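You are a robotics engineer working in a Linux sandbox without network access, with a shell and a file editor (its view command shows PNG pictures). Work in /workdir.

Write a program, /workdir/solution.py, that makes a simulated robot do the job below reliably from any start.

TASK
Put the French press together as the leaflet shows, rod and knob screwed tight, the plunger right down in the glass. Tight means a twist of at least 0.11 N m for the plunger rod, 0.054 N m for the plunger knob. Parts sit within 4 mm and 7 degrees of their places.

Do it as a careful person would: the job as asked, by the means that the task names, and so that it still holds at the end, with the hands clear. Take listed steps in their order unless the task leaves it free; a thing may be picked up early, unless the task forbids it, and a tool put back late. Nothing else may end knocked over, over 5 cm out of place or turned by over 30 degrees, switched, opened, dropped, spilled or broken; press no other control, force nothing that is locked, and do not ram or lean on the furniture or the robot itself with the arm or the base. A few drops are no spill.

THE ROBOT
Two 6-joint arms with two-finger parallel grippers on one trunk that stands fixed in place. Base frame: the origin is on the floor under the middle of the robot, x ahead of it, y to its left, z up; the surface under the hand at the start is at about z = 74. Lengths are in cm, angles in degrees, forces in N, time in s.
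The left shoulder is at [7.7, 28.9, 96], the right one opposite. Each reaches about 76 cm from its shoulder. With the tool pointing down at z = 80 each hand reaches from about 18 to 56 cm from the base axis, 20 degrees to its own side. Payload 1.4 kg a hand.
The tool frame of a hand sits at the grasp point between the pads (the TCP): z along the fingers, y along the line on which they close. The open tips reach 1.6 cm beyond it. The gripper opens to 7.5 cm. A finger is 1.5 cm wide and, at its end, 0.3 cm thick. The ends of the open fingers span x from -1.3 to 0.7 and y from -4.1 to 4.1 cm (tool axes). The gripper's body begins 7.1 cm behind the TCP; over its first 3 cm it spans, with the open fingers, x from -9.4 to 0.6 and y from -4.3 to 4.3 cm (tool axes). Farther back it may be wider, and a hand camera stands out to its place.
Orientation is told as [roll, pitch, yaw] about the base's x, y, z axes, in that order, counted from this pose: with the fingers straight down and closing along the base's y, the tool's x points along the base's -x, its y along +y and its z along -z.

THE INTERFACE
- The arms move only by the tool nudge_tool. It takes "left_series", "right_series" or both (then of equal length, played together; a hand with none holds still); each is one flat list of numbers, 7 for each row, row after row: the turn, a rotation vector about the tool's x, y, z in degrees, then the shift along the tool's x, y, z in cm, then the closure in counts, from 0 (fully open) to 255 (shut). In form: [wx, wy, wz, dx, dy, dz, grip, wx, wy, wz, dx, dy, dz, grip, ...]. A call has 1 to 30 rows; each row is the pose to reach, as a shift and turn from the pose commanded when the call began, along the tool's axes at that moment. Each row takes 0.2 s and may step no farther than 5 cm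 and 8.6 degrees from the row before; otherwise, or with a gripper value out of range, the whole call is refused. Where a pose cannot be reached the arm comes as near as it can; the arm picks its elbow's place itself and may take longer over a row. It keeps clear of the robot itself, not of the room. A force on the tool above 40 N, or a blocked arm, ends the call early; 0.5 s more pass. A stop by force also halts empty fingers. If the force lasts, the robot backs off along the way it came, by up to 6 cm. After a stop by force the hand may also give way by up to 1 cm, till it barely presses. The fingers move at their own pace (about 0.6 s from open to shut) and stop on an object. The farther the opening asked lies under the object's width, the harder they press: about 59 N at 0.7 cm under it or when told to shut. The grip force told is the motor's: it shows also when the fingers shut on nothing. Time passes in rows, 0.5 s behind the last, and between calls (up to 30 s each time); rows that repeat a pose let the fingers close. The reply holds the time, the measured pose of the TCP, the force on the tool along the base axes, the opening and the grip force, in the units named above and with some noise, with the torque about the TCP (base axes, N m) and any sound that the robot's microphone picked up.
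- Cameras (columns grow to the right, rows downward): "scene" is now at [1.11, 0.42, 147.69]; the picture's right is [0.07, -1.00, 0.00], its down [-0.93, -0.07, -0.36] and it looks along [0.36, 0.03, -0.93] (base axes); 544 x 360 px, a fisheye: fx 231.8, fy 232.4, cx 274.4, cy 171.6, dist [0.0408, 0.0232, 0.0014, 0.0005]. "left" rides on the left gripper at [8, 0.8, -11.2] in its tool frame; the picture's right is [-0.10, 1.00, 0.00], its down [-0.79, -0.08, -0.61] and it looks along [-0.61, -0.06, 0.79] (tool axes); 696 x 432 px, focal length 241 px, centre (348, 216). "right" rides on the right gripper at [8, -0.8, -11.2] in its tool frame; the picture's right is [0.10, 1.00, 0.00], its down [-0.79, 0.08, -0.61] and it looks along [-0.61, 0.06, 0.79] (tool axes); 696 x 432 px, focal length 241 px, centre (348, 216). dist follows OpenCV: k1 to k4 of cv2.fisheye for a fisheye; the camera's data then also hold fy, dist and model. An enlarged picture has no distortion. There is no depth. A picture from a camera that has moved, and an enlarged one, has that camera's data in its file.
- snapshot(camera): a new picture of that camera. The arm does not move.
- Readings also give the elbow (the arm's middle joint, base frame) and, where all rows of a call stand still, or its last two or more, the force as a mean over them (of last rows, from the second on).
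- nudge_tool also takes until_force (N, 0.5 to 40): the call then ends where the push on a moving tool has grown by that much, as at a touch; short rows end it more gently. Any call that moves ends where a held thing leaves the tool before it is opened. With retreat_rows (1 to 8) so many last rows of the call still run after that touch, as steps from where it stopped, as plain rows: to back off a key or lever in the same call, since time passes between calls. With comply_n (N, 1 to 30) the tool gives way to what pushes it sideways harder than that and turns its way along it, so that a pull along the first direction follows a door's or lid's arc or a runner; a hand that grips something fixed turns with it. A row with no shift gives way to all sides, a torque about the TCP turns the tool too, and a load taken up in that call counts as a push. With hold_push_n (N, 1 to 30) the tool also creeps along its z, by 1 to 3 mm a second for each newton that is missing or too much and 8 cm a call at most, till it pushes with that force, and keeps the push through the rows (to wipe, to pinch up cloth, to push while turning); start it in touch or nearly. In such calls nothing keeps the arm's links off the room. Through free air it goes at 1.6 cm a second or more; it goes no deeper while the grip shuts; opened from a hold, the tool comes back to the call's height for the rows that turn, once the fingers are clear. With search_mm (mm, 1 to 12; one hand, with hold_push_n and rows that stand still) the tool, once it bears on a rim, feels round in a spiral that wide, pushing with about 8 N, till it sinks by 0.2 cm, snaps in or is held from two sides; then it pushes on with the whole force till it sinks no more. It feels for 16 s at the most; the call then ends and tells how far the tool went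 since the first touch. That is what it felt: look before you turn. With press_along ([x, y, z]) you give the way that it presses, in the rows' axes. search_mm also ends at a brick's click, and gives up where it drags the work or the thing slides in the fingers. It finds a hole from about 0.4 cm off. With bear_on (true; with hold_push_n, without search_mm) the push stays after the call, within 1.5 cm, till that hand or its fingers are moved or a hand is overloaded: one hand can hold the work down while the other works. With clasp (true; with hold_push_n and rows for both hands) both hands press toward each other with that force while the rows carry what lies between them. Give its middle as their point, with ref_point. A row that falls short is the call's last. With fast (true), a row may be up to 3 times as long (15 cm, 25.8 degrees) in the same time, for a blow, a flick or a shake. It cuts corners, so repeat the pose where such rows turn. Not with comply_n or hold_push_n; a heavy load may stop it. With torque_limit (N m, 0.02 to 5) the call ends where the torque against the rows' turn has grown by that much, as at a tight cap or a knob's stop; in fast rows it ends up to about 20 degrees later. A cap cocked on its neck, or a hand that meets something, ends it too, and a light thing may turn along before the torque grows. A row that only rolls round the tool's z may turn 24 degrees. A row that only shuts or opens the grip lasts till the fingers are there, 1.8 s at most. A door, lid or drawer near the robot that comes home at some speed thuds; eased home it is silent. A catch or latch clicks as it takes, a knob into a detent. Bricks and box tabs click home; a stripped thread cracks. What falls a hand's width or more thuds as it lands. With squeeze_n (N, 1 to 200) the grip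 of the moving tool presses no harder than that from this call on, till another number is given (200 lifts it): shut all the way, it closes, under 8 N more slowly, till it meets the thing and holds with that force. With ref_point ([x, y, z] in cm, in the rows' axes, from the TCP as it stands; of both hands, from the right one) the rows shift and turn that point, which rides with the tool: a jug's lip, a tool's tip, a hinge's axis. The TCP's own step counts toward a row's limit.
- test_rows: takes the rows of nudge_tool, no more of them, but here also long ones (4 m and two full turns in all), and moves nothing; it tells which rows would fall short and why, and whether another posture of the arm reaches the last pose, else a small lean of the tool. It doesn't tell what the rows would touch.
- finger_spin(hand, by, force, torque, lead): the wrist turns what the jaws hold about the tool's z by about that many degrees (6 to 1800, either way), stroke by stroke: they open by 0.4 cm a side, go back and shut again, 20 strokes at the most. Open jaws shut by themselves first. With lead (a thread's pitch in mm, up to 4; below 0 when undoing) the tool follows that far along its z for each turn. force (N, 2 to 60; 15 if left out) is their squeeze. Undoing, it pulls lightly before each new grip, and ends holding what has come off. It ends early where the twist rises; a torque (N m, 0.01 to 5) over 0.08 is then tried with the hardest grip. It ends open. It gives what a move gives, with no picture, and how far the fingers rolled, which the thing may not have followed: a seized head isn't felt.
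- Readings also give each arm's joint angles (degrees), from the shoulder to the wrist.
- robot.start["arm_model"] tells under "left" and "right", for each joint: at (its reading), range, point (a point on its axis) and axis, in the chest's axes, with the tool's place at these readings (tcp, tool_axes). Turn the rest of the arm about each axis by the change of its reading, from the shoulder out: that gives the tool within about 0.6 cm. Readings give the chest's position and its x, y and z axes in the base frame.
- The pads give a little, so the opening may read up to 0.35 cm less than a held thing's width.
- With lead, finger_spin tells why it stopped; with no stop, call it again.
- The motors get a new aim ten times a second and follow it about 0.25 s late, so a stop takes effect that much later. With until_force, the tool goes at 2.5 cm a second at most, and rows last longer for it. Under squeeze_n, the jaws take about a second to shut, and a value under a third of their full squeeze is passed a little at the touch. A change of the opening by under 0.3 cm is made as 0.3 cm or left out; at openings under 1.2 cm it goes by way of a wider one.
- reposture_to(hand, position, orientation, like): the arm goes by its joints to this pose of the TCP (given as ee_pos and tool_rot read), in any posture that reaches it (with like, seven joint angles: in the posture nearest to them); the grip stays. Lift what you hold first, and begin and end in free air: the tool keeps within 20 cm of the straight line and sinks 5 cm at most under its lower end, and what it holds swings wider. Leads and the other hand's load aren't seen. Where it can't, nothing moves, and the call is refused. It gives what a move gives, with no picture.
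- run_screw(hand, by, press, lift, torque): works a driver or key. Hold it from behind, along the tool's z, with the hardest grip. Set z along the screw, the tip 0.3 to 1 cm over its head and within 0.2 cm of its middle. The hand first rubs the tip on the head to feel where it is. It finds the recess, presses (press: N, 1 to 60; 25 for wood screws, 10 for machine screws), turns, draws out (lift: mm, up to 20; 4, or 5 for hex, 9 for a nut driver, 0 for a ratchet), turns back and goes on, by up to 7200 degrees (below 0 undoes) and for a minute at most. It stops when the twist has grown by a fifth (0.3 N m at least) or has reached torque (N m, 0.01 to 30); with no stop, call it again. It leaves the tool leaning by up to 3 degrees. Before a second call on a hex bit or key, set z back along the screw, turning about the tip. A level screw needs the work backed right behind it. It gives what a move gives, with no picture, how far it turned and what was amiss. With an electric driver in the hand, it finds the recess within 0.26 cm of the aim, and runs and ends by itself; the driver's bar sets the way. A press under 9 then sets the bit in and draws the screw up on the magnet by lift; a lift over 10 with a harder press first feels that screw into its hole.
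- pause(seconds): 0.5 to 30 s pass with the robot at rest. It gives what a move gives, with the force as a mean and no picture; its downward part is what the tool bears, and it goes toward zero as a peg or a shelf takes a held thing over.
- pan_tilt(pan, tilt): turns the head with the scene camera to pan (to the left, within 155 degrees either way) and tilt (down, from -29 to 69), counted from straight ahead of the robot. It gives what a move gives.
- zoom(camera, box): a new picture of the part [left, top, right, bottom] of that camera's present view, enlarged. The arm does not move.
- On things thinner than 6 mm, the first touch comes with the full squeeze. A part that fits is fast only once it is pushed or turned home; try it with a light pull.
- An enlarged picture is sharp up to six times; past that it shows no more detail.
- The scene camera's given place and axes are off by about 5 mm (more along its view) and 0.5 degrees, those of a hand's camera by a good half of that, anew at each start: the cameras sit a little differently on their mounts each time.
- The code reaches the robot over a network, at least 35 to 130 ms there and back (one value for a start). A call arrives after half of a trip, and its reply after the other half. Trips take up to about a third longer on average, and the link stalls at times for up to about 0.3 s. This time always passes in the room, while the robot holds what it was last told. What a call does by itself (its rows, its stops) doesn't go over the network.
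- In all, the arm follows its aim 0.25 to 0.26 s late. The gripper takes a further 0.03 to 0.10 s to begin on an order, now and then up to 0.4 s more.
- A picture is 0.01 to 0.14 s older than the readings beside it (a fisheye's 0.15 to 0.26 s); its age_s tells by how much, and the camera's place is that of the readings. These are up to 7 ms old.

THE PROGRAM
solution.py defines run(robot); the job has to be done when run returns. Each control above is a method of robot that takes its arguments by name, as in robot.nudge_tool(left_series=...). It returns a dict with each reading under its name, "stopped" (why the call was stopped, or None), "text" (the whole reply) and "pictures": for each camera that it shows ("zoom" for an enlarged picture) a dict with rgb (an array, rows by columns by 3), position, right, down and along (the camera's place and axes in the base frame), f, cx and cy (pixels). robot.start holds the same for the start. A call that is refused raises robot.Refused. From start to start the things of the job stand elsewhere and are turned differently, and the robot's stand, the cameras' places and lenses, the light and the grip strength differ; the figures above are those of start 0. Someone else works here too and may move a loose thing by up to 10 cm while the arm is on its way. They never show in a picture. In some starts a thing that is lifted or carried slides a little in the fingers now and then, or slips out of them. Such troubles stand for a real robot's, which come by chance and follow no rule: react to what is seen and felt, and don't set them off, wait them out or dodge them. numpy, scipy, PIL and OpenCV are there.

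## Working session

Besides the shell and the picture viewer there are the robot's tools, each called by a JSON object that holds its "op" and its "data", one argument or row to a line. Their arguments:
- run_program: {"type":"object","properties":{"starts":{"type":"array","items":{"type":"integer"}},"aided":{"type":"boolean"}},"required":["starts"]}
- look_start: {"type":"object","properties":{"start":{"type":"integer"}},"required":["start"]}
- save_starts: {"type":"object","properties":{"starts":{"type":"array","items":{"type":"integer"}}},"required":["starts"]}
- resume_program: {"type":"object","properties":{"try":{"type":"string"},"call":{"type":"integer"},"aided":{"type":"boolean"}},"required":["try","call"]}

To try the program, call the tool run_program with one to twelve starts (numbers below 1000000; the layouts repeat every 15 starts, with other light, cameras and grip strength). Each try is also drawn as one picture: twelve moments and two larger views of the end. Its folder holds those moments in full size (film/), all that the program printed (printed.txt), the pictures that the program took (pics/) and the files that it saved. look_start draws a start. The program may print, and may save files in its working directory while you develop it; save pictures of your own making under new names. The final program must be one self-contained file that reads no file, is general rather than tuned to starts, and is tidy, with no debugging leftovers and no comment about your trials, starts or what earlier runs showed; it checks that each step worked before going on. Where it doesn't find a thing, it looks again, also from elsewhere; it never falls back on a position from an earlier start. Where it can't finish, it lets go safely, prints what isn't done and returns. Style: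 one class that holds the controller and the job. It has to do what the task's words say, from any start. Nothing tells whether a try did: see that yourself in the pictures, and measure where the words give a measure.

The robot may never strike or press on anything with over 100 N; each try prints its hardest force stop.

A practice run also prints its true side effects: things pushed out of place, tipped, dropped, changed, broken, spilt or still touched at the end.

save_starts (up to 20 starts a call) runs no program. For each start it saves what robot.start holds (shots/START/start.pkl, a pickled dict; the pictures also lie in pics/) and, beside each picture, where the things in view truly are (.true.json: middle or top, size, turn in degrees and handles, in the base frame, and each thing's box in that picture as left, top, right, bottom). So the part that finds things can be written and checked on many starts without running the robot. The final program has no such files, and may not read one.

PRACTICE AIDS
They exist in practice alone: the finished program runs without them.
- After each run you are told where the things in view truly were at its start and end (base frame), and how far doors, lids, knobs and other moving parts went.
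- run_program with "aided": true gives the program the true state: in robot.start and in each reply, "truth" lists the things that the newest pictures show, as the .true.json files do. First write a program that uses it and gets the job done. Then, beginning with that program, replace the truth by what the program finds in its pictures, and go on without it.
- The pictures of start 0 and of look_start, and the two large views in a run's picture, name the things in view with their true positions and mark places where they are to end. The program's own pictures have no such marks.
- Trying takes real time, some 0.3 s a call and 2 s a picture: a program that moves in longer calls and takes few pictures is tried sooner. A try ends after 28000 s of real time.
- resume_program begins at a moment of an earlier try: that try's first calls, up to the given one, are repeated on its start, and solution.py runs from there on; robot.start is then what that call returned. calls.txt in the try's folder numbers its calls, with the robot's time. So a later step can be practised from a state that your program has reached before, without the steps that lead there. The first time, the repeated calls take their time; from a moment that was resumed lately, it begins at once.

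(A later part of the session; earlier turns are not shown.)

```bash
cd /workdir; cat src/a_geo.py src/a_parts.py src/a_kin.py src/a_pic.py; cat dev/rp.py
```

```text
"""Put a French press together with two arms.

All parts are bodies of revolution. One Kalman filter holds their poses together with the
errors of the arms and cameras, and is updated by fitting the parts' edges to pictures.
Lengths are in cm and angles in degrees; poses are 4 x 4 matrices in the base frame.
"""
from types import SimpleNamespace as Record

import cv2
import numpy as np
from scipy import ndimage
from scipy.sparse.csgraph import dijkstra
from scipy.spatial.transform import Rotation

TABLE = 74.0
BOARD = 74.8
PEDESTAL = 76.0

# The parts. outline: (radius, height) from the foot up. rings: circles that show as edges.
# paint: a circle on the surface with its colour as log(R/G), log(B/G), log(brightness/table).
# grip: the height of the fingertips, how far along the tool its axis lies, and its width there.
# foot: the height at which it is found. recess: the hollow under its bore. weight: in N.
PARTS = {
    'cross plate': dict(
        outline=[(2.89, 0), (2.89, .75), (2.84, .8), (.3, .8), (.3, 3.47), (.17, 3.6)],
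        rings=[(2.89, 0), (2.89, .75), (2.6, .8), (.75, .8), (.17, 3.6)],
        paint=(2.75, .8), colour=(.08, -.15, .27), grip=(1.5, .6, .6), foot=TABLE),
    'silver mesh': dict(
        outline=[(2.89, 0), (2.89, .35), (2.84, .4)],
        rings=[(2.89, .05), (2.89, .35), (2.6, .4), (.65, .35), (.35, .4)],
        paint=(1.7, .3), colour=(.11, -.13, .38), grip=(-.35, 1.05, 5.8), foot=PEDESTAL),
    'red spacer': dict(
        outline=[(2.89, 0), (2.89, .35), (2.84, .4)],
        rings=[(2.89, .05), (2.89, .35), (2.4, .4), (.7, .4), (.35, .4)],
        paint=(2.65, .4), colour=(1.11, -.23, -.25), grip=(-.35, 1.05, 5.8), foot=PEDESTAL),
    'gold mesh': dict(
        outline=[(2.89, 0), (2.89, .35), (2.84, .4)],
        rings=[(2.89, .05), (2.89, .35), (2.6, .4), (.65, .35), (.35, .4)],
        paint=(1.7, .3), colour=(.28, -.72, .14), grip=(-.35, 1.05, 5.8), foot=PEDESTAL),
    'spiral plate': dict(
        outline=[(2.89, 0), (2.89, .55), (2.84, .6)],
        rings=[(2.89, .05), (2.89, .55), (2.3, .6), (1.05, .6), (.35, .6)],
        paint=(2.6, .6), colour=(.11, -.12, -.12), grip=(-.3, 1, 5.8), foot=PEDESTAL),
    'plunger rod': dict(
        outline=[(.8, 0), (.8, 2.15), (.3, 2.5), (.3, 16.57), (.17, 16.7)],
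        rings=[(.8, 0), (.8, 1.4), (.8, 2.15), (.17, 16.7)],
        paint=(.55, 2.3), colour=(.14, -.18, .18), grip=(12.8, 0, .6), foot=BOARD),
    'splash guard': dict(
        outline=[(2.9, 0), (2.9, 1.2), (3.29, 1.2), (3.29, 1.45), (.8, 1.5), (.8, 2.35), (.75, 2.4)],
        rings=[(3.29, 1.45), (.8, 1.5), (.8, 2.35), (.34, 2.4)],
        paint=(2.3, 1.5), colour=(.11, -.1, -.56), grip=(1.7, 1.2, 1.6), foot=TABLE, recess=1.2),
    'copper lid': dict(
        outline=[(3.24, 0), (3.24, .6), (2.4, 1.5), (1.1, 1.8), (1.1, 2.65), (1.05, 2.7)],
        rings=[(3.24, 0), (3.24, .6), (1.1, 1.8), (1.1, 2.65), (.34, 2.7)],
        paint=(2.3, 1.5), colour=(.57, -.56, -.16), grip=(1.95, 1.2, 2.2), foot=TABLE, recess=1.1),
    'guide bush': dict(
        outline=[(.78, 0), (.78, .85), (.73, .9)],
        rings=[(.78, 0), (.78, .85), (.34, .9)],
        paint=(.56, .9), colour=(.08, -.13, .77), grip=(.15, 1.15, 1.56), foot=TABLE),
    'plunger knob': dict(
        outline=[(.85, 0), (.85, 1.4), (1.33, 1.6), (1.33, 2.4), (1.2, 2.65), (.5, 3)],
        rings=[(.85, 0), (1.33, 1.6), (1.33, 2.4)],
        paint=(.8, 2.8), colour=(.11, -.1, -.65), grip=(.9, .5, 2.66), foot=TABLE),
    'glass beaker': dict(
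        outline=[(3.25, 0), (3.25, 12.2)],
        rings=[(3.25, 12.2), (3.05, 12.2), (3.2, .2)],
        paint=(1.5, .3), colour=(.01, -.18, 0), grip=(9.1, .8, 6.5), foot=TABLE, weight=1.2),
    'press frame': dict(
        outline=[(3.55, 0), (3.55, 1.9), (0, 1.9), (0, 7.4), (3.55, 7.4), (3.55, 8.8)],
        rings=[(3.55, 0), (3.55, 1.9), (3.55, 7.4), (3.55, 8.8), (3.35, 8.8)],
        paint=(3.45, 8.8), colour=(.49, -.45, -.13), grip=(7.4, .9, .3), wall=3.45, foot=TABLE, weight=1.2),
}

# The arms: link lengths, joint ranges and how far each joint trails its command.
UPPER_ARM, FOREARM, WRIST = 26.4, np.array([24.5, 0, 6.0]), 7.4
WRIST_TO_TCP = np.array([4.4, 0, 16.63])
JOINT_MIN = np.array([-148, -88, 2, -88, 2, -118.])
JOINT_MAX = np.array([173, 118, 175, 88, 178, 118.])
FRICTION_LAG = np.array([.23, .7, .4, .22, .33, .28])
SOFTNESS = np.degrees(1 / np.array([80, 80, 80, 10, 10, 10]))
BACKLASH = np.array([.15, .06, .01, .02, .04, .05])
TOOL_DOWN = np.diag([-1., 1, -1, 1])
OPEN = 7.5

# One finger in the tool frame, y counted from its pad: straight edges and corners of its hull.
FINGER_EDGES = np.array([[(-1.79, 0, 0), (-3.45, 0, -2.6)], [(.7, .23, 1.2), (.8, .45, -.5)],
                         [(.8, .53, -1.2), (.8, 1.65, -3.9)]])
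FINGER_HULL = np.array([(-.5, 0, 1.6), (.5, 0, 1.6), (.5, .25, 1.6), (.8, .5, -1), (1.1, 2.5, -5.8),
                        (1.6, 2.6, -7.1), (1.6, 0, -7.1), (-7, 0, -7.1), (-7, 1.5, -7.1)])


class Trouble(Exception):
    """A step did not go as planned."""


def unit(v):
    return v / (np.linalg.norm(v, axis=-1, keepdims=True) + 1e-12)


def shift(v):
    v = np.asarray(v, float)
    T = np.broadcast_to(np.eye(4), v.shape[:-1] + (4, 4)).copy()
    T[..., :3, 3] = v
    return T


def turn(axis, degrees):
    a = np.radians(degrees)
    T = shift(np.zeros(np.shape(a) + (3,)))
    i, j = (axis + 1) % 3, (axis + 2) % 3
    T[..., i, i] = T[..., j, j] = np.cos(a)
    T[..., j, i], T[..., i, j] = np.sin(a), -np.sin(a)
    return T


def motion(v):
    """The pose for a rotation vector and a shift, six numbers in a row."""
    v = np.asarray(v, float)
    T = shift(v[..., 3:])
    R = Rotation.from_rotvec(v[..., :3].reshape(-1, 3), degrees=True).as_matrix()
    T[..., :3, :3] = R.reshape(v.shape[:-1] + (3, 3))
    return T


def screw(T):
    """The inverse of motion()."""
    w = Rotation.from_matrix(T[..., :3, :3].reshape(-1, 3, 3)).as_rotvec(degrees=True)
    return np.concatenate([w.reshape(T.shape[:-2] + (3,)), T[..., :3, 3]], -1)


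def inverse(T):
    return np.linalg.inv(T)


def carry(T, points):
    """Points (n x 3) seen from outside the frame or frames T."""
    return points @ np.swapaxes(T[..., :3, :3], -1, -2) + T[..., None, :3, 3]


def tool_pose(position, heading, lean=0):
    """The fingers point down, leaning ahead along the heading, and close on a level line."""
    return shift(position) @ turn(2, heading) @ turn(1, -np.asarray(lean)) @ TOOL_DOWN


def shoulder(side):
    return np.array([6, 30 * side, 96.])


def forward(side, q):
    """The tool's pose at the joint angles q, and points along the arm."""
    T = shift(shoulder(side)) @ turn(2, -side * q[..., 0]) @ shift([2, 0, 0])
    joints = [T]
    for axis, angle, link in ((1, q[..., 1], [0, 0, UPPER_ARM]), (1, q[..., 2] - 90, FOREARM),
                              (1, q[..., 3] - 90, [0, 0, -WRIST])):
        joints.append(joints[-1] @ turn(axis, angle) @ shift(link))
    joints.append(joints[-1] @ shift([4.5, 0, 0]))
    tool = joints[3] @ turn(0, side * (q[..., 4] - 90)) @ turn(2, side * q[..., 5]) @ TOOL_DOWN
    return tool @ shift(WRIST_TO_TCP), np.stack([T[..., :3, 3] for T in joints], -2)


def backward(side, T):
    """The joint angles for tool poses; nan where the arm is too short."""
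    wrist = T[..., :3, 3] - T[..., :3, :3] @ WRIST_TO_TCP - shoulder(side)
    azimuth = np.degrees(np.arctan2(wrist[..., 1], wrist[..., 0]))
    R = turn(2, -azimuth) @ T @ TOOL_DOWN
    pitch = np.arctan2(R[..., 0, 2], R[..., 2, 2])
    R = turn(1, -np.degrees(pitch)) @ R
    out = np.hypot(wrist[..., 0], wrist[..., 1]) + WRIST * np.sin(pitch) - 2
    up = wrist[..., 2] + WRIST * np.cos(pitch)
    fore = np.linalg.norm(FOREARM)
    cosine = (out ** 2 + up ** 2 - UPPER_ARM ** 2 - fore ** 2) / (2 * UPPER_ARM * fore)
    bend = np.arccos(np.where(abs(cosine) < .985, cosine, np.nan))
    upper = np.arctan2(out, up) - np.arctan2(fore * np.sin(bend), UPPER_ARM + fore * np.cos(bend))
    elbow = bend - np.arctan2(FOREARM[0], FOREARM[2])
    q = np.stack([-side * np.radians(azimuth), upper, elbow, pitch - upper - elbow,
                  side * np.arctan2(-R[..., 1, 2], R[..., 2, 2]),
                  side * np.arctan2(-R[..., 0, 1], R[..., 0, 0])], -1)
    return np.degrees(q) + [0, 0, 90, 90, 90, 0]


def gravity_torque(side, q):
    """Roughly what each joint bears of the arm's weight, in N m."""
    tool, joints = forward(side, q[..., None, :] + np.vstack([np.zeros(6), .01 * np.eye(6)]))
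    energy = joints[..., 2] @ [.6, 1.1, .9, 0, .4] + .9 * (tool @ [-4, 0, -9, 1])[..., 2]
    return .0981 * (energy[..., :1] - energy[..., 1:]) / np.radians(.01)


def strain(side, q):
    """How far the commands must lead the joints for each newton that the tool presses down with."""
    heights = forward(side, q[..., None, :] + np.vstack([np.zeros(6), .01 * np.eye(6)]))[0][..., 2, 3]
    return SOFTNESS * (heights[..., :1] - heights[..., 1:]) / 100 / np.radians(.01)


def hand_balls(side, opening):
    """Balls (x, y, z, radius) in the tool frame that fill the fingers, gripper and camera."""
    balls = []
    for z, back, front, r in ((1.35, -.2, .15, .25), (.7, -.8, .2, .3), (-.2, -1.5, .2, .4),
                              (-1.4, -2.2, .1, .55), (-2.8, -3, 0, .75), (-4.3, -4.3, -.2, 1),
                              (-6.1, -8.2, -.4, 1.3)):
        for x in np.linspace(back, front, int((front - back) / (1.8 * r)) + 2):
            balls += [(x, s * (opening / 2 + r - .05), z, r) for s in (-1, 1)]
    balls += [(x, y, -8.7, 1.8) for x in np.linspace(-7.9, -.8, 4) for y in np.linspace(-3.4, 3.4, 4)]
    balls += [(-4.4, 0, -12, 3.3), (-4.4, 0, -16, 3.5), (8.6, .85 * side, -12.1, 2.1)]
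    return np.array(balls + [(x, .6 * side, -12.2, 1) for x in np.arange(0, 7, 1.5)])


def link_balls(side, q):
    """Centres and radii of balls that fill the arm's links."""
    joints = forward(side, q)[1]
    along = [.3, .55, .8, 1, 1.2, 1.4, 1.6, 1.8, 2, 3, 4]
    blend = np.array([np.interp(along, range(5), row) for row in np.eye(5)]).T
    return blend @ joints, np.array([5, 5, 5, 5, 5.5, 5, 4.5, 4.5, 4.5, 4, 4])


def body_gap(side, q, opening):
    """How far the hand is, by its joint readings, from where the robot bars it: deck and shoulder."""
    balls = hand_balls(side, opening)
    x, y, z = carry(forward(side, q)[0], balls[:, :3]).transpose(2, 0, 1)
    deck = np.hypot(np.maximum(x - DECK[0], 0), np.maximum(z - DECK[1], 0))
    column = np.hypot(np.maximum(np.hypot(x - 6, y - 30 * side) - 5.5, 0), np.maximum(z - 100, 0))
    return (np.minimum(deck, column) - balls[:, 3]).min(1)


def between(start, end, fractions):
    """Poses on the straight way from one pose to another."""
    k = np.asarray(fractions)[:, None]
    T = start @ motion(k * screw(inverse(start) @ end) * [1, 1, 1, 0, 0, 0])
    T[:, :3, 3] = start[:3, 3] + k * (end[:3, 3] - start[:3, 3])
    return T


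def distance(start, end):
    """The length of a move, with 3 degrees counting as 1 cm."""
    move = screw(inverse(start) @ end)
    return np.maximum(np.linalg.norm(move[..., :3], axis=-1) / 3, np.linalg.norm(move[..., 3:], axis=-1))


def lifted(T, height):
    return shift([0, 0, height]) @ T


def swing(source, target):
    """The least turn that takes one direction to another."""
    axis = np.cross(source, target)
    return motion(np.r_[unit(axis) * np.degrees(np.arctan2(np.linalg.norm(axis), np.dot(source, target))), 0, 0, 0])


def heading_of(T):
    return np.degrees(np.arctan2(-T[..., 0, 1], T[..., 1, 1]))


def project(pic, points):
    """Pixels and depths of points given in the camera's frame."""
    depth = points[..., 2]
    return points[..., :2] / np.maximum(depth, .5)[..., None] * pic.f + pic.centre, depth


def hidden(part, points, eye, margin):
    """Which points the part covers from the eye, all in the part's frame."""
    rising = np.nonzero(np.diff(part.outline[:, 1]) > 1e-6)[0]
    (r0, z0), (r1, z1) = part.outline[rising].T, part.outline[rising + 1].T
    ray = unit(eye - points)
    height, rise = points[:, 2:], np.where(abs(ray[:, 2:]) < 1e-4, 1e-4, ray[:, 2:])
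    run = np.linalg.norm(ray[:, :2], axis=1, keepdims=True) + 1e-6
    ends = (z0 - height) / rise, (z1 - height) / rise
    enter, leave = np.maximum(np.minimum(*ends), .04), np.maximum(*ends)
    nearest = -(points[:, :2] * ray[:, :2]).sum(1, keepdims=True) / run ** 2
    miss = np.maximum((points[:, :2] ** 2).sum(1, keepdims=True) - (nearest * run) ** 2, 0)
    slope = (r1 - r0) / (z1 - z0)
    skew = np.clip(slope * rise / run, -.9999, .9999)
    t = np.clip(nearest + skew * np.sqrt(miss / (1 - skew ** 2)) / run, enter, np.maximum(leave, enter))
    gap = np.sqrt(miss + ((t - nearest) * run) ** 2) - r0 - slope * (height + t * rise - z0)
    return ((leave > enter) & (gap < margin)).any(1)


def contour(part, eye, spacing):
    """Points and tangents on the part's rings and silhouette as seen from the eye."""
    if part.lines is not None:
        k = np.linspace(0, 1, 12)[:, None]
        start, span = part.lines[:, :1], part.lines[:, 1:] - part.lines[:, :1]
        return (start + k * span).reshape(-1, 3), np.repeat(unit(span[:, 0]), len(k), 0)
    facing, distance = np.arctan2(eye[1], eye[0]), np.hypot(eye[0], eye[1]) + 1e-6
    points, tangents = [], []
    for r, z in part.rings:
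        n = int(np.clip(2 * np.pi * r / spacing, 12, 70))
        a = facing + (np.arange(n) + .5) * 2 * np.pi / n
        points.append(np.c_[r * np.cos(a), r * np.sin(a), np.full(n, z)])
        tangents.append(np.c_[-np.sin(a), np.cos(a), np.zeros(n)])
    for (r0, z0), (r1, z1) in zip(part.outline, part.outline[1:]):
        if z1 - z0 < .1 or r0 == 0:
            continue
        cosine = (r0 + (r1 - r0) * (eye[2] - z0) / (z1 - z0)) / distance
        n = int(min((z1 - z0) * distance / np.linalg.norm(eye) / spacing, 40))
        if abs(cosine) < .97 and n > 0:
            for a in facing + np.arccos(cosine) * np.array([-1, 1]):
                low, high = (np.array([r * np.cos(a), r * np.sin(a), z]) for r, z in ((r0, z0), (r1, z1)))
                points.append(low + (np.arange(n)[:, None] + .5) / n * (high - low))
                tangents.append(np.tile(unit(high - low), (n, 1)))
    points, tangents = np.vstack(points), np.vstack(tangents)
    seen = ~hidden(part, points, eye, -.012) | part.clear
    return points[seen], tangents[seen]


def outline_points(pic, part, T, step):
    """The contour of a part at the pose T in the camera's frame, about every step pixels."""
    return contour(part, inverse(T)[:3, 3], step * max((T @ [0, 0, part.height / 2, 1])[2], 4) / pic.f)


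def edge_points(pic, part, T, blockers, step, masked=True):
    """The visible edge points of a part at the pose T in the camera's frame.

    blockers are (part, pose) pairs that may stand in the way; glass does where a steep view is bent by it.
    """
    local, tangents = outline_points(pic, part, T, step)
    points = carry(T, local)
    uv, depth = project(pic, points)
    seen = (depth > 2) & (uv > 3).all(1) & (uv < np.array(pic.mask.shape[::-1]) - 4).all(1)
    if part.lines is None:
        if masked:
            seen[seen] = pic.mask[uv[seen, 1].astype(int), uv[seen, 0].astype(int)] == 0
        for other, pose in blockers:
            back = inverse(pose)
            if other is not part and seen.any() and (not other.clear or unit(back[:3, 3])[2] > STEEP):
                seen[seen] = ~hidden(other, carry(back, points[seen]), back[:3, 3], .03)
    plane = np.cross(tangents[seen] @ T[:3, :3].T, points[seen])
    plane /= np.linalg.norm(plane[:, :2], axis=1, keepdims=True) + 1e-9
    return Record(local=local[seen], uv=uv[seen], normal=plane[:, :2], plane=plane, depth=depth[seen])


def edge_peaks(pic, edge, reach):
    """Offsets (pixels) along each point's normal, and how clearly an edge lies at each."""
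    blur = .8 if reach <= 4 else 1.2 if reach <= 8 else 2.
    if blur not in pic.cache:
        image = cv2.GaussianBlur(pic.image, (0, 0), blur)
        grain = np.linalg.norm(image[::3, 2::3] - image[::3, :-2:3], axis=2) / 2
        pic.cache[blur] = image, 2.5 * np.percentile(grain[grain > 0], 35) + 1.5 / blur
    image, faint = pic.cache[blur]
    step = max(.5, reach / 12)
    offsets = np.arange(-reach - 2 * step, reach + 2.01 * step, step)
    across = offsets[None, :, None] * edge.normal[:, None]
    along = edge.normal[:, ::-1] * [1, -1] * 1.2 * blur
    profile = sum(cv2.remap(image, ((edge.uv + k * along)[:, None] + across).astype(np.float32), None,
                            cv2.INTER_CUBIC, borderMode=cv2.BORDER_REPLICATE) for k in range(-2, 3)) / 5
    slope = np.linalg.norm(profile[:, 2:] - profile[:, :-2], axis=2) / (2 * step)
    a, b, c = slope[:, :-2], slope[:, 1:-1], slope[:, 2:]
    place = offsets[2:-2] + step * np.clip(.5 * (a - c) / np.minimum(a - 2 * b + c, -1e-6), -.5, .5)
    clarity = b ** 2 / (b ** 2 + faint ** 2) * (.75 + .25 * b / (b + 4 * faint))
    return place, np.where((b >= a) & (b > c), clarity, 0) ** 2


def edge_match(pic, uv, normal, shrink):
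    """How well sets of pixels lie on edges with the given normals, give or take shrink pixels."""
    if ('match', shrink) not in pic.cache:
        image = cv2.GaussianBlur(pic.image, (0, 0), .5 * shrink + .3)[::shrink, ::shrink]
        gx, gy = cv2.Sobel(image, cv2.CV_32F, 1, 0) / 8, cv2.Sobel(image, cv2.CV_32F, 0, 1) / 8
        xx, xy, yy = (gx * gx).sum(2), (gx * gy).sum(2), (gy * gy).sum(2)
        power = xx + yy + 1e-6
        faint = 2.5 * np.sqrt(np.percentile(power, 50)) + 1.5
        ridge, maps = power / cv2.dilate(power, np.ones((3, 3))), []
        for a in np.arange(8) * np.pi / 8:
            g = (np.cos(a) ** 2 * xx + np.sin(2 * a) * xy + np.sin(a) ** 2 * yy).astype(np.float32)
            response = cv2.dilate((g / power) ** 4 * g / (g + faint ** 2) * ridge, np.ones((3, 3)))
            response -= .6 * cv2.blur(response, (15, 15))
            response[[0, -1]] = response[:, [0, -1]] = 0
            maps.append(response)
        pic.cache['match', shrink] = np.array(maps)
    maps = pic.cache['match', shrink]
    way = np.round(np.arctan2(normal[:, 1], normal[:, 0]) * 8 / np.pi).astype(int) % 8
    u, v = (np.clip(uv[..., i] / shrink + .5, 0, maps.shape[2 - i] - 1).astype(int) for i in (0, 1))
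    return maps[way, v, u].mean(-1)


def tint(pic, uv=None):
    """log(R/G), log(B/G) and the log of the brightness over the picture's median, at pixels."""
    if 'tint' not in pic.cache:
        red, green, blue = np.log(cv2.GaussianBlur(pic.rgb.astype(np.float32), (0, 0), 1) + 6).transpose(2, 0, 1)
        light = (red + green + blue) / 3
        pic.cache['tint'] = np.dstack([red - green, blue - green, light - np.median(light[pic.mask == 0])])
    image = pic.cache['tint']
    if uv is None:
        return image
    u, v = (np.clip(uv[..., i] + .5, 0, image.shape[1 - i] - 1).astype(int) for i in (0, 1))
    return image[v, u]


def circle(radius, height, n=12):
    a = np.arange(n) * 2 * np.pi / n
    return np.c_[radius * np.cos(a), radius * np.sin(a), np.full(n, height)]


def grid(*axes):
    return np.stack(np.meshgrid(*axes, indexing='ij'), -1).reshape(-1, len(axes))


def best_apart(places, scores, apart, count):
    """The places with the highest scores, no two of them nearer than apart."""
    best = []
    while len(best) < count and scores.max(initial=NO_WAY) > NO_WAY:
        best.append(places[scores.argmax()])
        scores = np.where(np.linalg.norm(places - best[-1], axis=1) < apart, NO_WAY, scores)
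    return best


def camera_pose(data):
    T = shift(data['position'])
    T[:3, :3] = Rotation.from_matrix(np.array([data['right'], data['down'], data['along']]).T).as_matrix()
    return T


def fisheye_pixel(data, point):
    x, y, z = carry(inverse(camera_pose(data)), np.array([point], float))[0]
    off = np.hypot(x, y) + 1e-9
    angle = np.arctan2(off, z)
    angle *= 1 + sum(k * angle ** (2 * i + 2) for i, k in enumerate(data['dist']))
    return np.array([data['cx'] + data['f'] * angle * x / off, data['cy'] + data['fy'] * angle * y / off])
# rp.py VARIANTS run:step ... replays the line-up pictures of a step; prints the error of load relative to base per round
exec(open('/workdir/dev/h.py').read())
import re
def ld(run,k):
    J,pic,parts=load(f'runs/{run}/o{k:03d}.pkl')
    for p in J.parts.values(): vars(p).setdefault('wall',0)
    return J,pic,parts
def rel(J,arm,base): return (J.pose(arm.held)@[0,0,arm.held.height/2,1])[:3]-(J.pose(base)@[0,0,base.height/2,1])[:3]
def replay(a,V):
    global STEEP
    run,step=a.split(':');step=int(step);L=open(f'runs/{run}/log.txt').read().split(f'STEP {step} ')[1].split('STEP')[0].split('width')[1].split('RECOVER')[0].split('SINK')[0].split('STROKE')[0].splitlines()
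    O=[(int(l.split()[0][1:]),l.split()[1],l.split()[2],l) for l in L if l.startswith('  o')];calls=[c for c in dict.fromkeys(o[1] for o in O) if any(o[1]==c and o[2]=='s' and 'E[' in o[3] for o in O)]
    J=None;out=[];STEEP=.65 if 's' in V else .8
    for c in calls[:6]:
        G=[o for o in O if o[1]==c];K=ld(run,G[0][0])[0];arm=[x for x in K.arms if x.held is not None][0];dip={15:13,16:8}.get(step,0)
        first=J is None;J=J or K;h=J.left if arm.name=='left' else J.right;base={15:J.glass,16:J.frame}.get(step,J.cross)
        if not first:
            for x,y in zip(J.arms,K.arms):
                J.doubt(x.zeros,DRIFT*np.sqrt(abs(x.q-y.q).max()/30));x.q,x.slack,x.opening=y.q,y.slack,y.opening
            J.doubt(h.held.slot,[.1,.3,0,.02,.01,.02]);J.doubt(h.zeros,1.6*DRIFT);J.doubt(base.slot,[0,0,0,.01*dip,.01*dip,0])
        if 'o' in V: J.doubt(J.other(h).zeros,5*DRIFT)
        if 'a' in V: J.doubt(h.zeros,3*DRIFT)
        if 'c' in V: J.doubt(J.scene.slot,[.1,.1,.1,0,0,0])
        if 'b' in V: J.doubt(base.slot,[0,0,0,.2,.2,0])
        s=[o for o in G if o[2]=='s'][0];N=ld(run,s[0]+1)[0];E=np.array(re.search(r'E\[(.*)\]',s[3])[1].split(),float)
        if step==16: E=E-2.45*np.array([np.cos(np.radians(N.handle)),np.sin(np.radians(N.handle)),0])
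        true=rel(N,N.left if arm.name=='left' else N.right,N.parts[base.name])-E;pics=[]
        for o in G:
            _,p,_=ld(run,o[0]);cam=J.scene if o[2]=='s' else (J.left if o[2]=='l' else J.right).camera
            if o[2]=='s': J.scene.rest=p.camera.rest
            pics.append(J.picture(cam,dict(rgb=p.rgb,f=p.f,cx=p.centre[0]+.5,cy=p.centre[1]+.5)))
        if 'r' in V:
            for p in pics: J.observe(p,J.known(),base)
            for p in pics:
                e=J.estimate(p,J.known())
                if (e.scores>.5).any(): J.x,J.P=e.x,e.P
        else: J.best_scores(pics,J.known(),base)
        out.append(rel(J,h,base)-true)
    return np.array(out).reshape(-1,3)
if __name__=='__main__':
  for V in sys.argv[1].split(','):
    t=time.time();R=[replay(a,V) for a in sys.argv[2:]];A=np.vstack(R)
    print('%-5s'%V,' | '.join(' '.join('%02.0f'%(100*np.hypot(*e[:2])) for e in r) for r in R),'xy %.3f z %.3f %.0fs'%(np.hypot(*A.T[:2]).mean(),abs(A[:,2]).mean(),time.time()-t),flush=True)
```

```bash
cd /workdir; cat dev/hook.py; cat dev/mk.sh; cat dev/h.py; ls runs; df -h /workdir | tail -1
```

```text
import pickle, time, os, traceback, copy
np.set_printoptions(precision=2,suppress=True,linewidth=170)
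class Tap:
    def __init__(s,r): s.r=r;s.start=r.start;s.Refused=r.Refused;s.n=0;s.truth={t['name']:t for t in r.start.get('truth',[])};s.fresh=set();s.last=r.start;s.pics=0
    def __getattr__(s,k):
        def f(**a):
            o=getattr(s.r,k)(**a);s.n+=1
            if 'left_ee_pos' in o: s.last=o
            if o.get('truth'): s.truth.update({t['name']:t for t in o['truth']});s.fresh={t['name'] for t in o['truth']}
            return o
        return f
LOG=open('log.txt','w',buffering=1)
SEND=open('send.txt','w',buffering=1)
def log(*a): print(*a,file=LOG)
_print=print
def print(*a,**k):
    if 'file' in k: _print(*a,**k)
    else: _print('>>',*a,file=LOG)
def overlay(J,pic):
    im=(255*(pic.rgb/255.)**.65).astype('uint8')
    for e in J.edges(pic,J.known(),step=7):
        for u,v in e.uv: cv2.circle(im,(int(u*16),int(v*16)),8,(0,255,255),-1,cv2.LINE_AA,4)
    return im
def sn(n): return n.split()[1][:3] if n.split()[0] in('plunger','press','guide','splash','copper') else n[:3]
class Dev(FrenchPress):
    k=0
    def near_base(s,a): return min([p for p in s.standing() if p.parent is None],key=lambda p:np.linalg.norm((s.place(p)-s.place(a))[:2]))
    def miss(s,p): return (s.pose(p)@[0,0,p.height/2,1])[:3]-s.robot.truth.get(p.name,{'centre':np.nan})['centre']
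    def state(s): return {k:v for k,v in vars(s).items() if k not in('robot','troubles')}
    def observe(s,pic,parts,moved=None):
        if not parts or parts[0].name=='fingers': return super().observe(pic,parts)
        s.k+=1;before=[s.pose(a) for a in s.arms];held=[a for a in s.arms if a.held is not None]
        rel=[s.place(a.held)-s.place(s.near_base(a)) for a in held]
        if SAVE:
            st={k:v for k,v in s.state().items() if k not in('room','view','observe')};c=pic.cache;im=pic.image;pic.cache={};pic.image=None;vs=[a.view for a in s.arms];s.left.view=s.right.view=None
            pickle.dump((st,pic,parts),open('o%03d.pkl'%s.k,'wb'));pic.cache=c;pic.image=im;s.left.view,s.right.view=vs
        sc=super().observe(pic,parts,moved);a=s.left if pic.camera.name=='left' else s.right
        d=screw(inverse(before[a is s.right])@s.pose(a))
        log('  o%d c%d %s f%d'%(s.k,s.robot.n,pic.camera.name[0],pic.f),' '.join('%s%02d'%(sn(n),v*100) for n,v in sc.items() if v==v),'| %.1f %.2f'%(np.linalg.norm(d[:3]),np.linalg.norm(d[3:])),
            *['load %s'%(s.place(h.held)-s.place(s.near_base(h))-r) for h,r in zip(held,rel)],*['E%s'%(s.miss(h.held)-s.miss(s.near_base(h))) for h in held if s.robot.truth and h.held.name in s.robot.fresh])
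        cv2.imwrite('v%03d.jpg'%s.k,overlay(s,pic)[...,::-1],[1,88])
        return sc
    def play(s,arm,moves,**k):
        q=arm.q.copy();c=arm.command
        try: return super().play(arm,moves,**k)
        finally:
            x=[l for l in s.robot.last['text'].splitlines() if not l.startswith(('clock','left_','right_','chest','head','left joints','right joints'))]
            lag=backward(arm.side,forward(arm.side,c)[0]@motion(moves[-1]))-arm.q if c is not None else None
            print('c%d %s n%d'%(s.robot.n,arm.name[0],len(moves)),'dq',arm.q-q,'lag',lag,'F',arm.force,'z %.2f w %.2f'%(s.place(arm)[2],arm.opening),*x,file=SEND)
            if x and 'torque grew' not in x[0]: log('  c%d'%s.robot.n,*x)
    def settle(s,arm,goal,*a,**k):
        n=s.robot.n;super().settle(arm,goal,*a,**k);e=(goal-s.pose(arm))[:3,3];(abs(e).max()>.2) and log('  settle',e,s.robot.n-n)
    def pick(s,arm,part,tool,*a,**k):
        log(' pick',arm.name,part.name,'lean %.0f'%np.degrees(np.arccos(-tool[2,2])),'q',backward(arm.side,shift(s.place(part))@tool).round(0));super().pick(arm,part,tool,*a,**k);log('  width',arm.opening,s.robot.last[arm.name+'_grip_force'])
    def route(s,arm,goal):
        t=time.time();r=super().route(arm,goal);(time.time()-t>.8) and log('  route',arm.name[0],len(r),goal[:3,3].round(0),'%.1fs'%(time.time()-t));return r
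    def lower(s,arm,base,h,aside):
        z=super().lower(arm,base,h,aside);log('  LOWER',np.round(aside,2),s.offset(arm.held,base)-[0,0,h+.9]);return z
    def dip_in(s,arm,base,*a):
        super().dip_in(arm,base,*a);log('  IN',s.offset(arm.held,base)-[0,0,base.height])
    def sink(s,arm,d):
        z=s.place(arm)[2];super().sink(arm,d);log('  SINK %.1f of %.1f'%(z-s.place(arm)[2],d),arm.force)
    def stroke(s,arm,part,deg,press,torque=None):
        p=s.place(arm);r=super().stroke(arm,part,deg,press,torque);log('  STROKE',arm.name[0],deg,press,r,s.place(arm)-p,'h %.2f'%s.offset(part,part.parent or part)[2]);return r
    def comes_along(s,arm):
        f=s.observe;L=[]
        def g(*a): r=f(*a);L.append(s.place(s.cross)[2]-74);return r
        s.observe=g
        try: r=super().comes_along(arm)
        finally: del s.observe
        log('  PULL',r,np.array(L));return r
    def put_down(s,arm,p): log(' PUT',arm.held.name,p);super().put_down(arm,p)
    def back_off(s): log(' RECOVER call',s.robot.n,traceback.format_exc().count('ValueError'));super().back_off()
    def check_seats(s):
        try: super().check_seats()
        finally: log('  SEATS',np.array([s.offset(p,p.parent)[2] for p in(s.cross,s.guard,s.lid,s.bush,s.glass)])-[FLOOR,*ON_RIM,FLOOR])
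    def search(s): super().search();log(' found',[(sn(p.name),s.place(p)[:2].round()) for p in s.standing() if p.parent is None],'missing',[p.name for p in s.missing()])
def refresh(J):
    F=FrenchPress(Record(Refused=Trouble,start=pickle.load(open("/workdir/shots/0/start.pkl","rb"))))
    for k,v in vars(F).items(): vars(J).setdefault(k,v)
    for n,p in F.parts.items():
        for k,v in vars(p).items():
            if (k in PARTS[n] and k!='foot') or k in('recess','height','radius','weight') or not hasattr(J.parts[n],k): setattr(J.parts[n],k,v if k!='sure' else True)
    for a,b in zip(F.arms,J.arms):
        for k,v in vars(a).items(): vars(b).setdefault(k,v)
def run(robot):
    robot=Tap(robot);J=Dev.__new__(Dev) if RESUME else Dev(robot);J.robot=robot;first=0;J.troubles=Trouble,robot.Refused
    if RESUME:
        vars(J).update(pickle.load(open(RESUME,'rb')));first=int(RESUME[-6:-4]);robot.n=J.calls;refresh(J)
    for i,(nm,step) in enumerate(J.steps()):
        if i<first: continue

        J.calls=robot.n;pickle.dump(J.state(),open('s%02d.pkl'%i,'wb'));log('STEP',i,'call',robot.n,'t',robot.last.get('clock'))
        if i>=LAST: break
        try: J.attempt(step) if hasattr(J,'attempt') else step()
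        except Exception: log(traceback.format_exc());_print('failed at step',i,traceback.format_exc().splitlines()[-1]);J.let_go();break
        if robot.truth: log('  err',' '.join('%s%s'%(sn(p.name),(J.pose(p)@[0,0,p.height/2,1])[:3]-robot.truth[p.name]['centre']) for p in J.group(J.root(J.cross))[-4:]),[(sn(p.name),robot.truth[p.name]["foot_top_z"]) for p in J.group(J.root(J.cross))[-2:]],'rel',[(robot.truth[a]['yaw']-robot.truth[b]['yaw'])%360 for a,b in(('plunger rod','cross plate'),('plunger knob','plunger rod'))])
#!/bin/bash
# mk.sh LAST [RESUME] [SAVE]
cd /workdir/src; cat a_geo.py a_parts.py a_const.py a_kin.py a_pic.py b_est.py c_mot.py d_job.py ../dev/hook.py > ../solution.py
echo "LAST=${1:-99};RESUME='${2}';SAVE=${3:-1}" >> ../solution.py; python3 -m py_compile ../solution.py
import pickle,json,glob,time,sys
from PIL import Image
def build(*extra): return ''.join(open(f'/workdir/src/{f}.py').read() for f in ('a_geo','a_parts','a_const','a_kin','a_pic','b_est')+extra)
import os
exec(build(*[f for f in ('c_mot','d_job') if os.path.exists(f'/workdir/src/{f}.py')]))
np.set_printoptions(precision=2,suppress=True,linewidth=170)
def feet(T):
    o={}
    for t in T:
        if t['name'] in PARTS:
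            p=np.array([*t['centre'][:2],t['foot_top_z'][0]])
            if t['name']=='press frame': a=np.radians(t['yaw']);p[:2]-=2.45*np.array([np.cos(a),np.sin(a)])
            o[t['name']]=p
    return o
def truth_of(s): return feet([t for f in glob.glob(f'/workdir/shots/{s%15}/pics/*.true.json') for t in json.load(open(f))['things']])
def draw(J,pic,parts=None,s=1,g=.65,crop=False):
    im=cv2.resize((255*(pic.rgb/255.)**g).astype('uint8'),None,fx=s,fy=s,interpolation=cv2.INTER_CUBIC);U=[]
    m=cv2.resize(pic.mask,None,fx=s,fy=s)>0;im[m,2]=np.minimum(im[m,2],215)+40
    for e in J.edges(pic,parts or J.known()):
        uv=(e.uv+.5)*s-.5;U.append(uv)
        for u,v in uv: cv2.circle(im,(int(u*16),int(v*16)),12,(0,255,255),-1,cv2.LINE_AA,4)
    if crop:
        U=np.vstack(U);a=np.maximum(U.min(0)-20,0).astype(int);c=(U.max(0)+20).astype(int);im=im[a[1]:c[1],a[0]:c[0]]
    return im
def sheet(ims,cols,f='/tmp/a.png',size=None):
    if size: ims=[cv2.resize(i,None,fx=min(size[0]/i.shape[1],size[1]/i.shape[0]),fy=min(size[0]/i.shape[1],size[1]/i.shape[0]),interpolation=cv2.INTER_AREA) for i in ims]
    h=max(i.shape[0] for i in ims);w=max(i.shape[1] for i in ims);W=np.zeros((h*((len(ims)+cols-1)//cols),w*cols,3),'uint8')
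    for k,i in enumerate(ims): W[(k//cols)*h:(k//cols)*h+i.shape[0],(k%cols)*w:(k%cols)*w+i.shape[1]]=i
    Image.fromarray(W).save(f)
def parked(J):
    for a,p,hd in ((J.left,[22,29,98],0),(J.right,[18,-49,98],-60)): a.q=backward(a.side,tool_pose(p,hd))
class Fake:
    Refused=Trouble
    def __init__(s,n=0): s.start=pickle.load(open(f'/workdir/shots/{n%15}/start.pkl','rb'))
def load(f):
    J=FrenchPress.__new__(FrenchPress);st=pickle.load(open(f,'rb'));J.robot=Fake()
    if isinstance(st,tuple):
        vars(J).update(st[0]);pic=st[1];pic.image=16*np.sqrt(pic.rgb.astype(np.float32)+4);J.room=None;return J,pic,st[2]
    vars(J).update(st);return J
002_start1
003_start0
004_start0
005_start0
006_start0
007_start0
008_start0
008_start15
009_start1
010_start0
010_start3
010_start4
011_start0
011_start4
012_start0
012_start1
012_start2
012_start3
012_start4
012_start5
012_start6
012_start7
013_start0
014_start0
015_start0
016_start0
017_start0
018_start0
019_start0
020_start0
021_start0
022_start0
023_start0
024_start0
025_start0
026_start0
027_start0
028_start0
029_start0
030_start0
031_start0
032_start0
033_start0
034_start0
035_start0
036_start0
037_start0
038_start0
039_start0
040_start0
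041_start1
041_start2
041_start3
041_start4
042_start1
042_start2
042_start3
042_start4
043_start4
044_start1
045_start4
045_start5
045_start6
045_start7
045_start8
045_start9
046_start5
047_start10
047_start11
047_start12
047_start13
047_start14
048_start10
049_start10
/dev/vda        252G   14G   68G  17% /
```

```bash
cd /workdir; (timeout 550 python3 dev/rp.py n,sr,oabcsr 047_start11:2 047_start11:4 047_start12:3 047_start12:6 047_start13:2 047_start13:6 047_start14:5 047_start14:6 > /tmp/r1.txt 2>&1 &) ; timeout 550 python3 dev/rp.py n,sr,oabcsr 047_start11:9 047_start11:11 047_start12:10 047_start12:12 047_start13:9 047_start13:12 047_start14:11 047_start14:12; sleep 20; cat /tmp/r1.txt
```

```text
n     01 02 | 01 02 | 17 13 | 08 10 | 11 11 | 17 10 | 21 15 28 32 | 10 04 xy 0.118 z 0.097 151s
sr    01 02 | 02 01 | 18 14 | 08 10 | 11 11 | 08 10 | 19 15 28 32 | 09 04 xy 0.113 z 0.092 212s
n     06 06 | 15 07 | 03 02 | 02 08 | 07 08 | 06 03 | 03 08 | 04 07 xy 0.059 z 0.047 165s
sr    06 06 | 15 06 | 02 03 | 02 08 | 07 07 | 06 03 | 02 09 | 03 06 xy 0.056 z 0.046 241s
```

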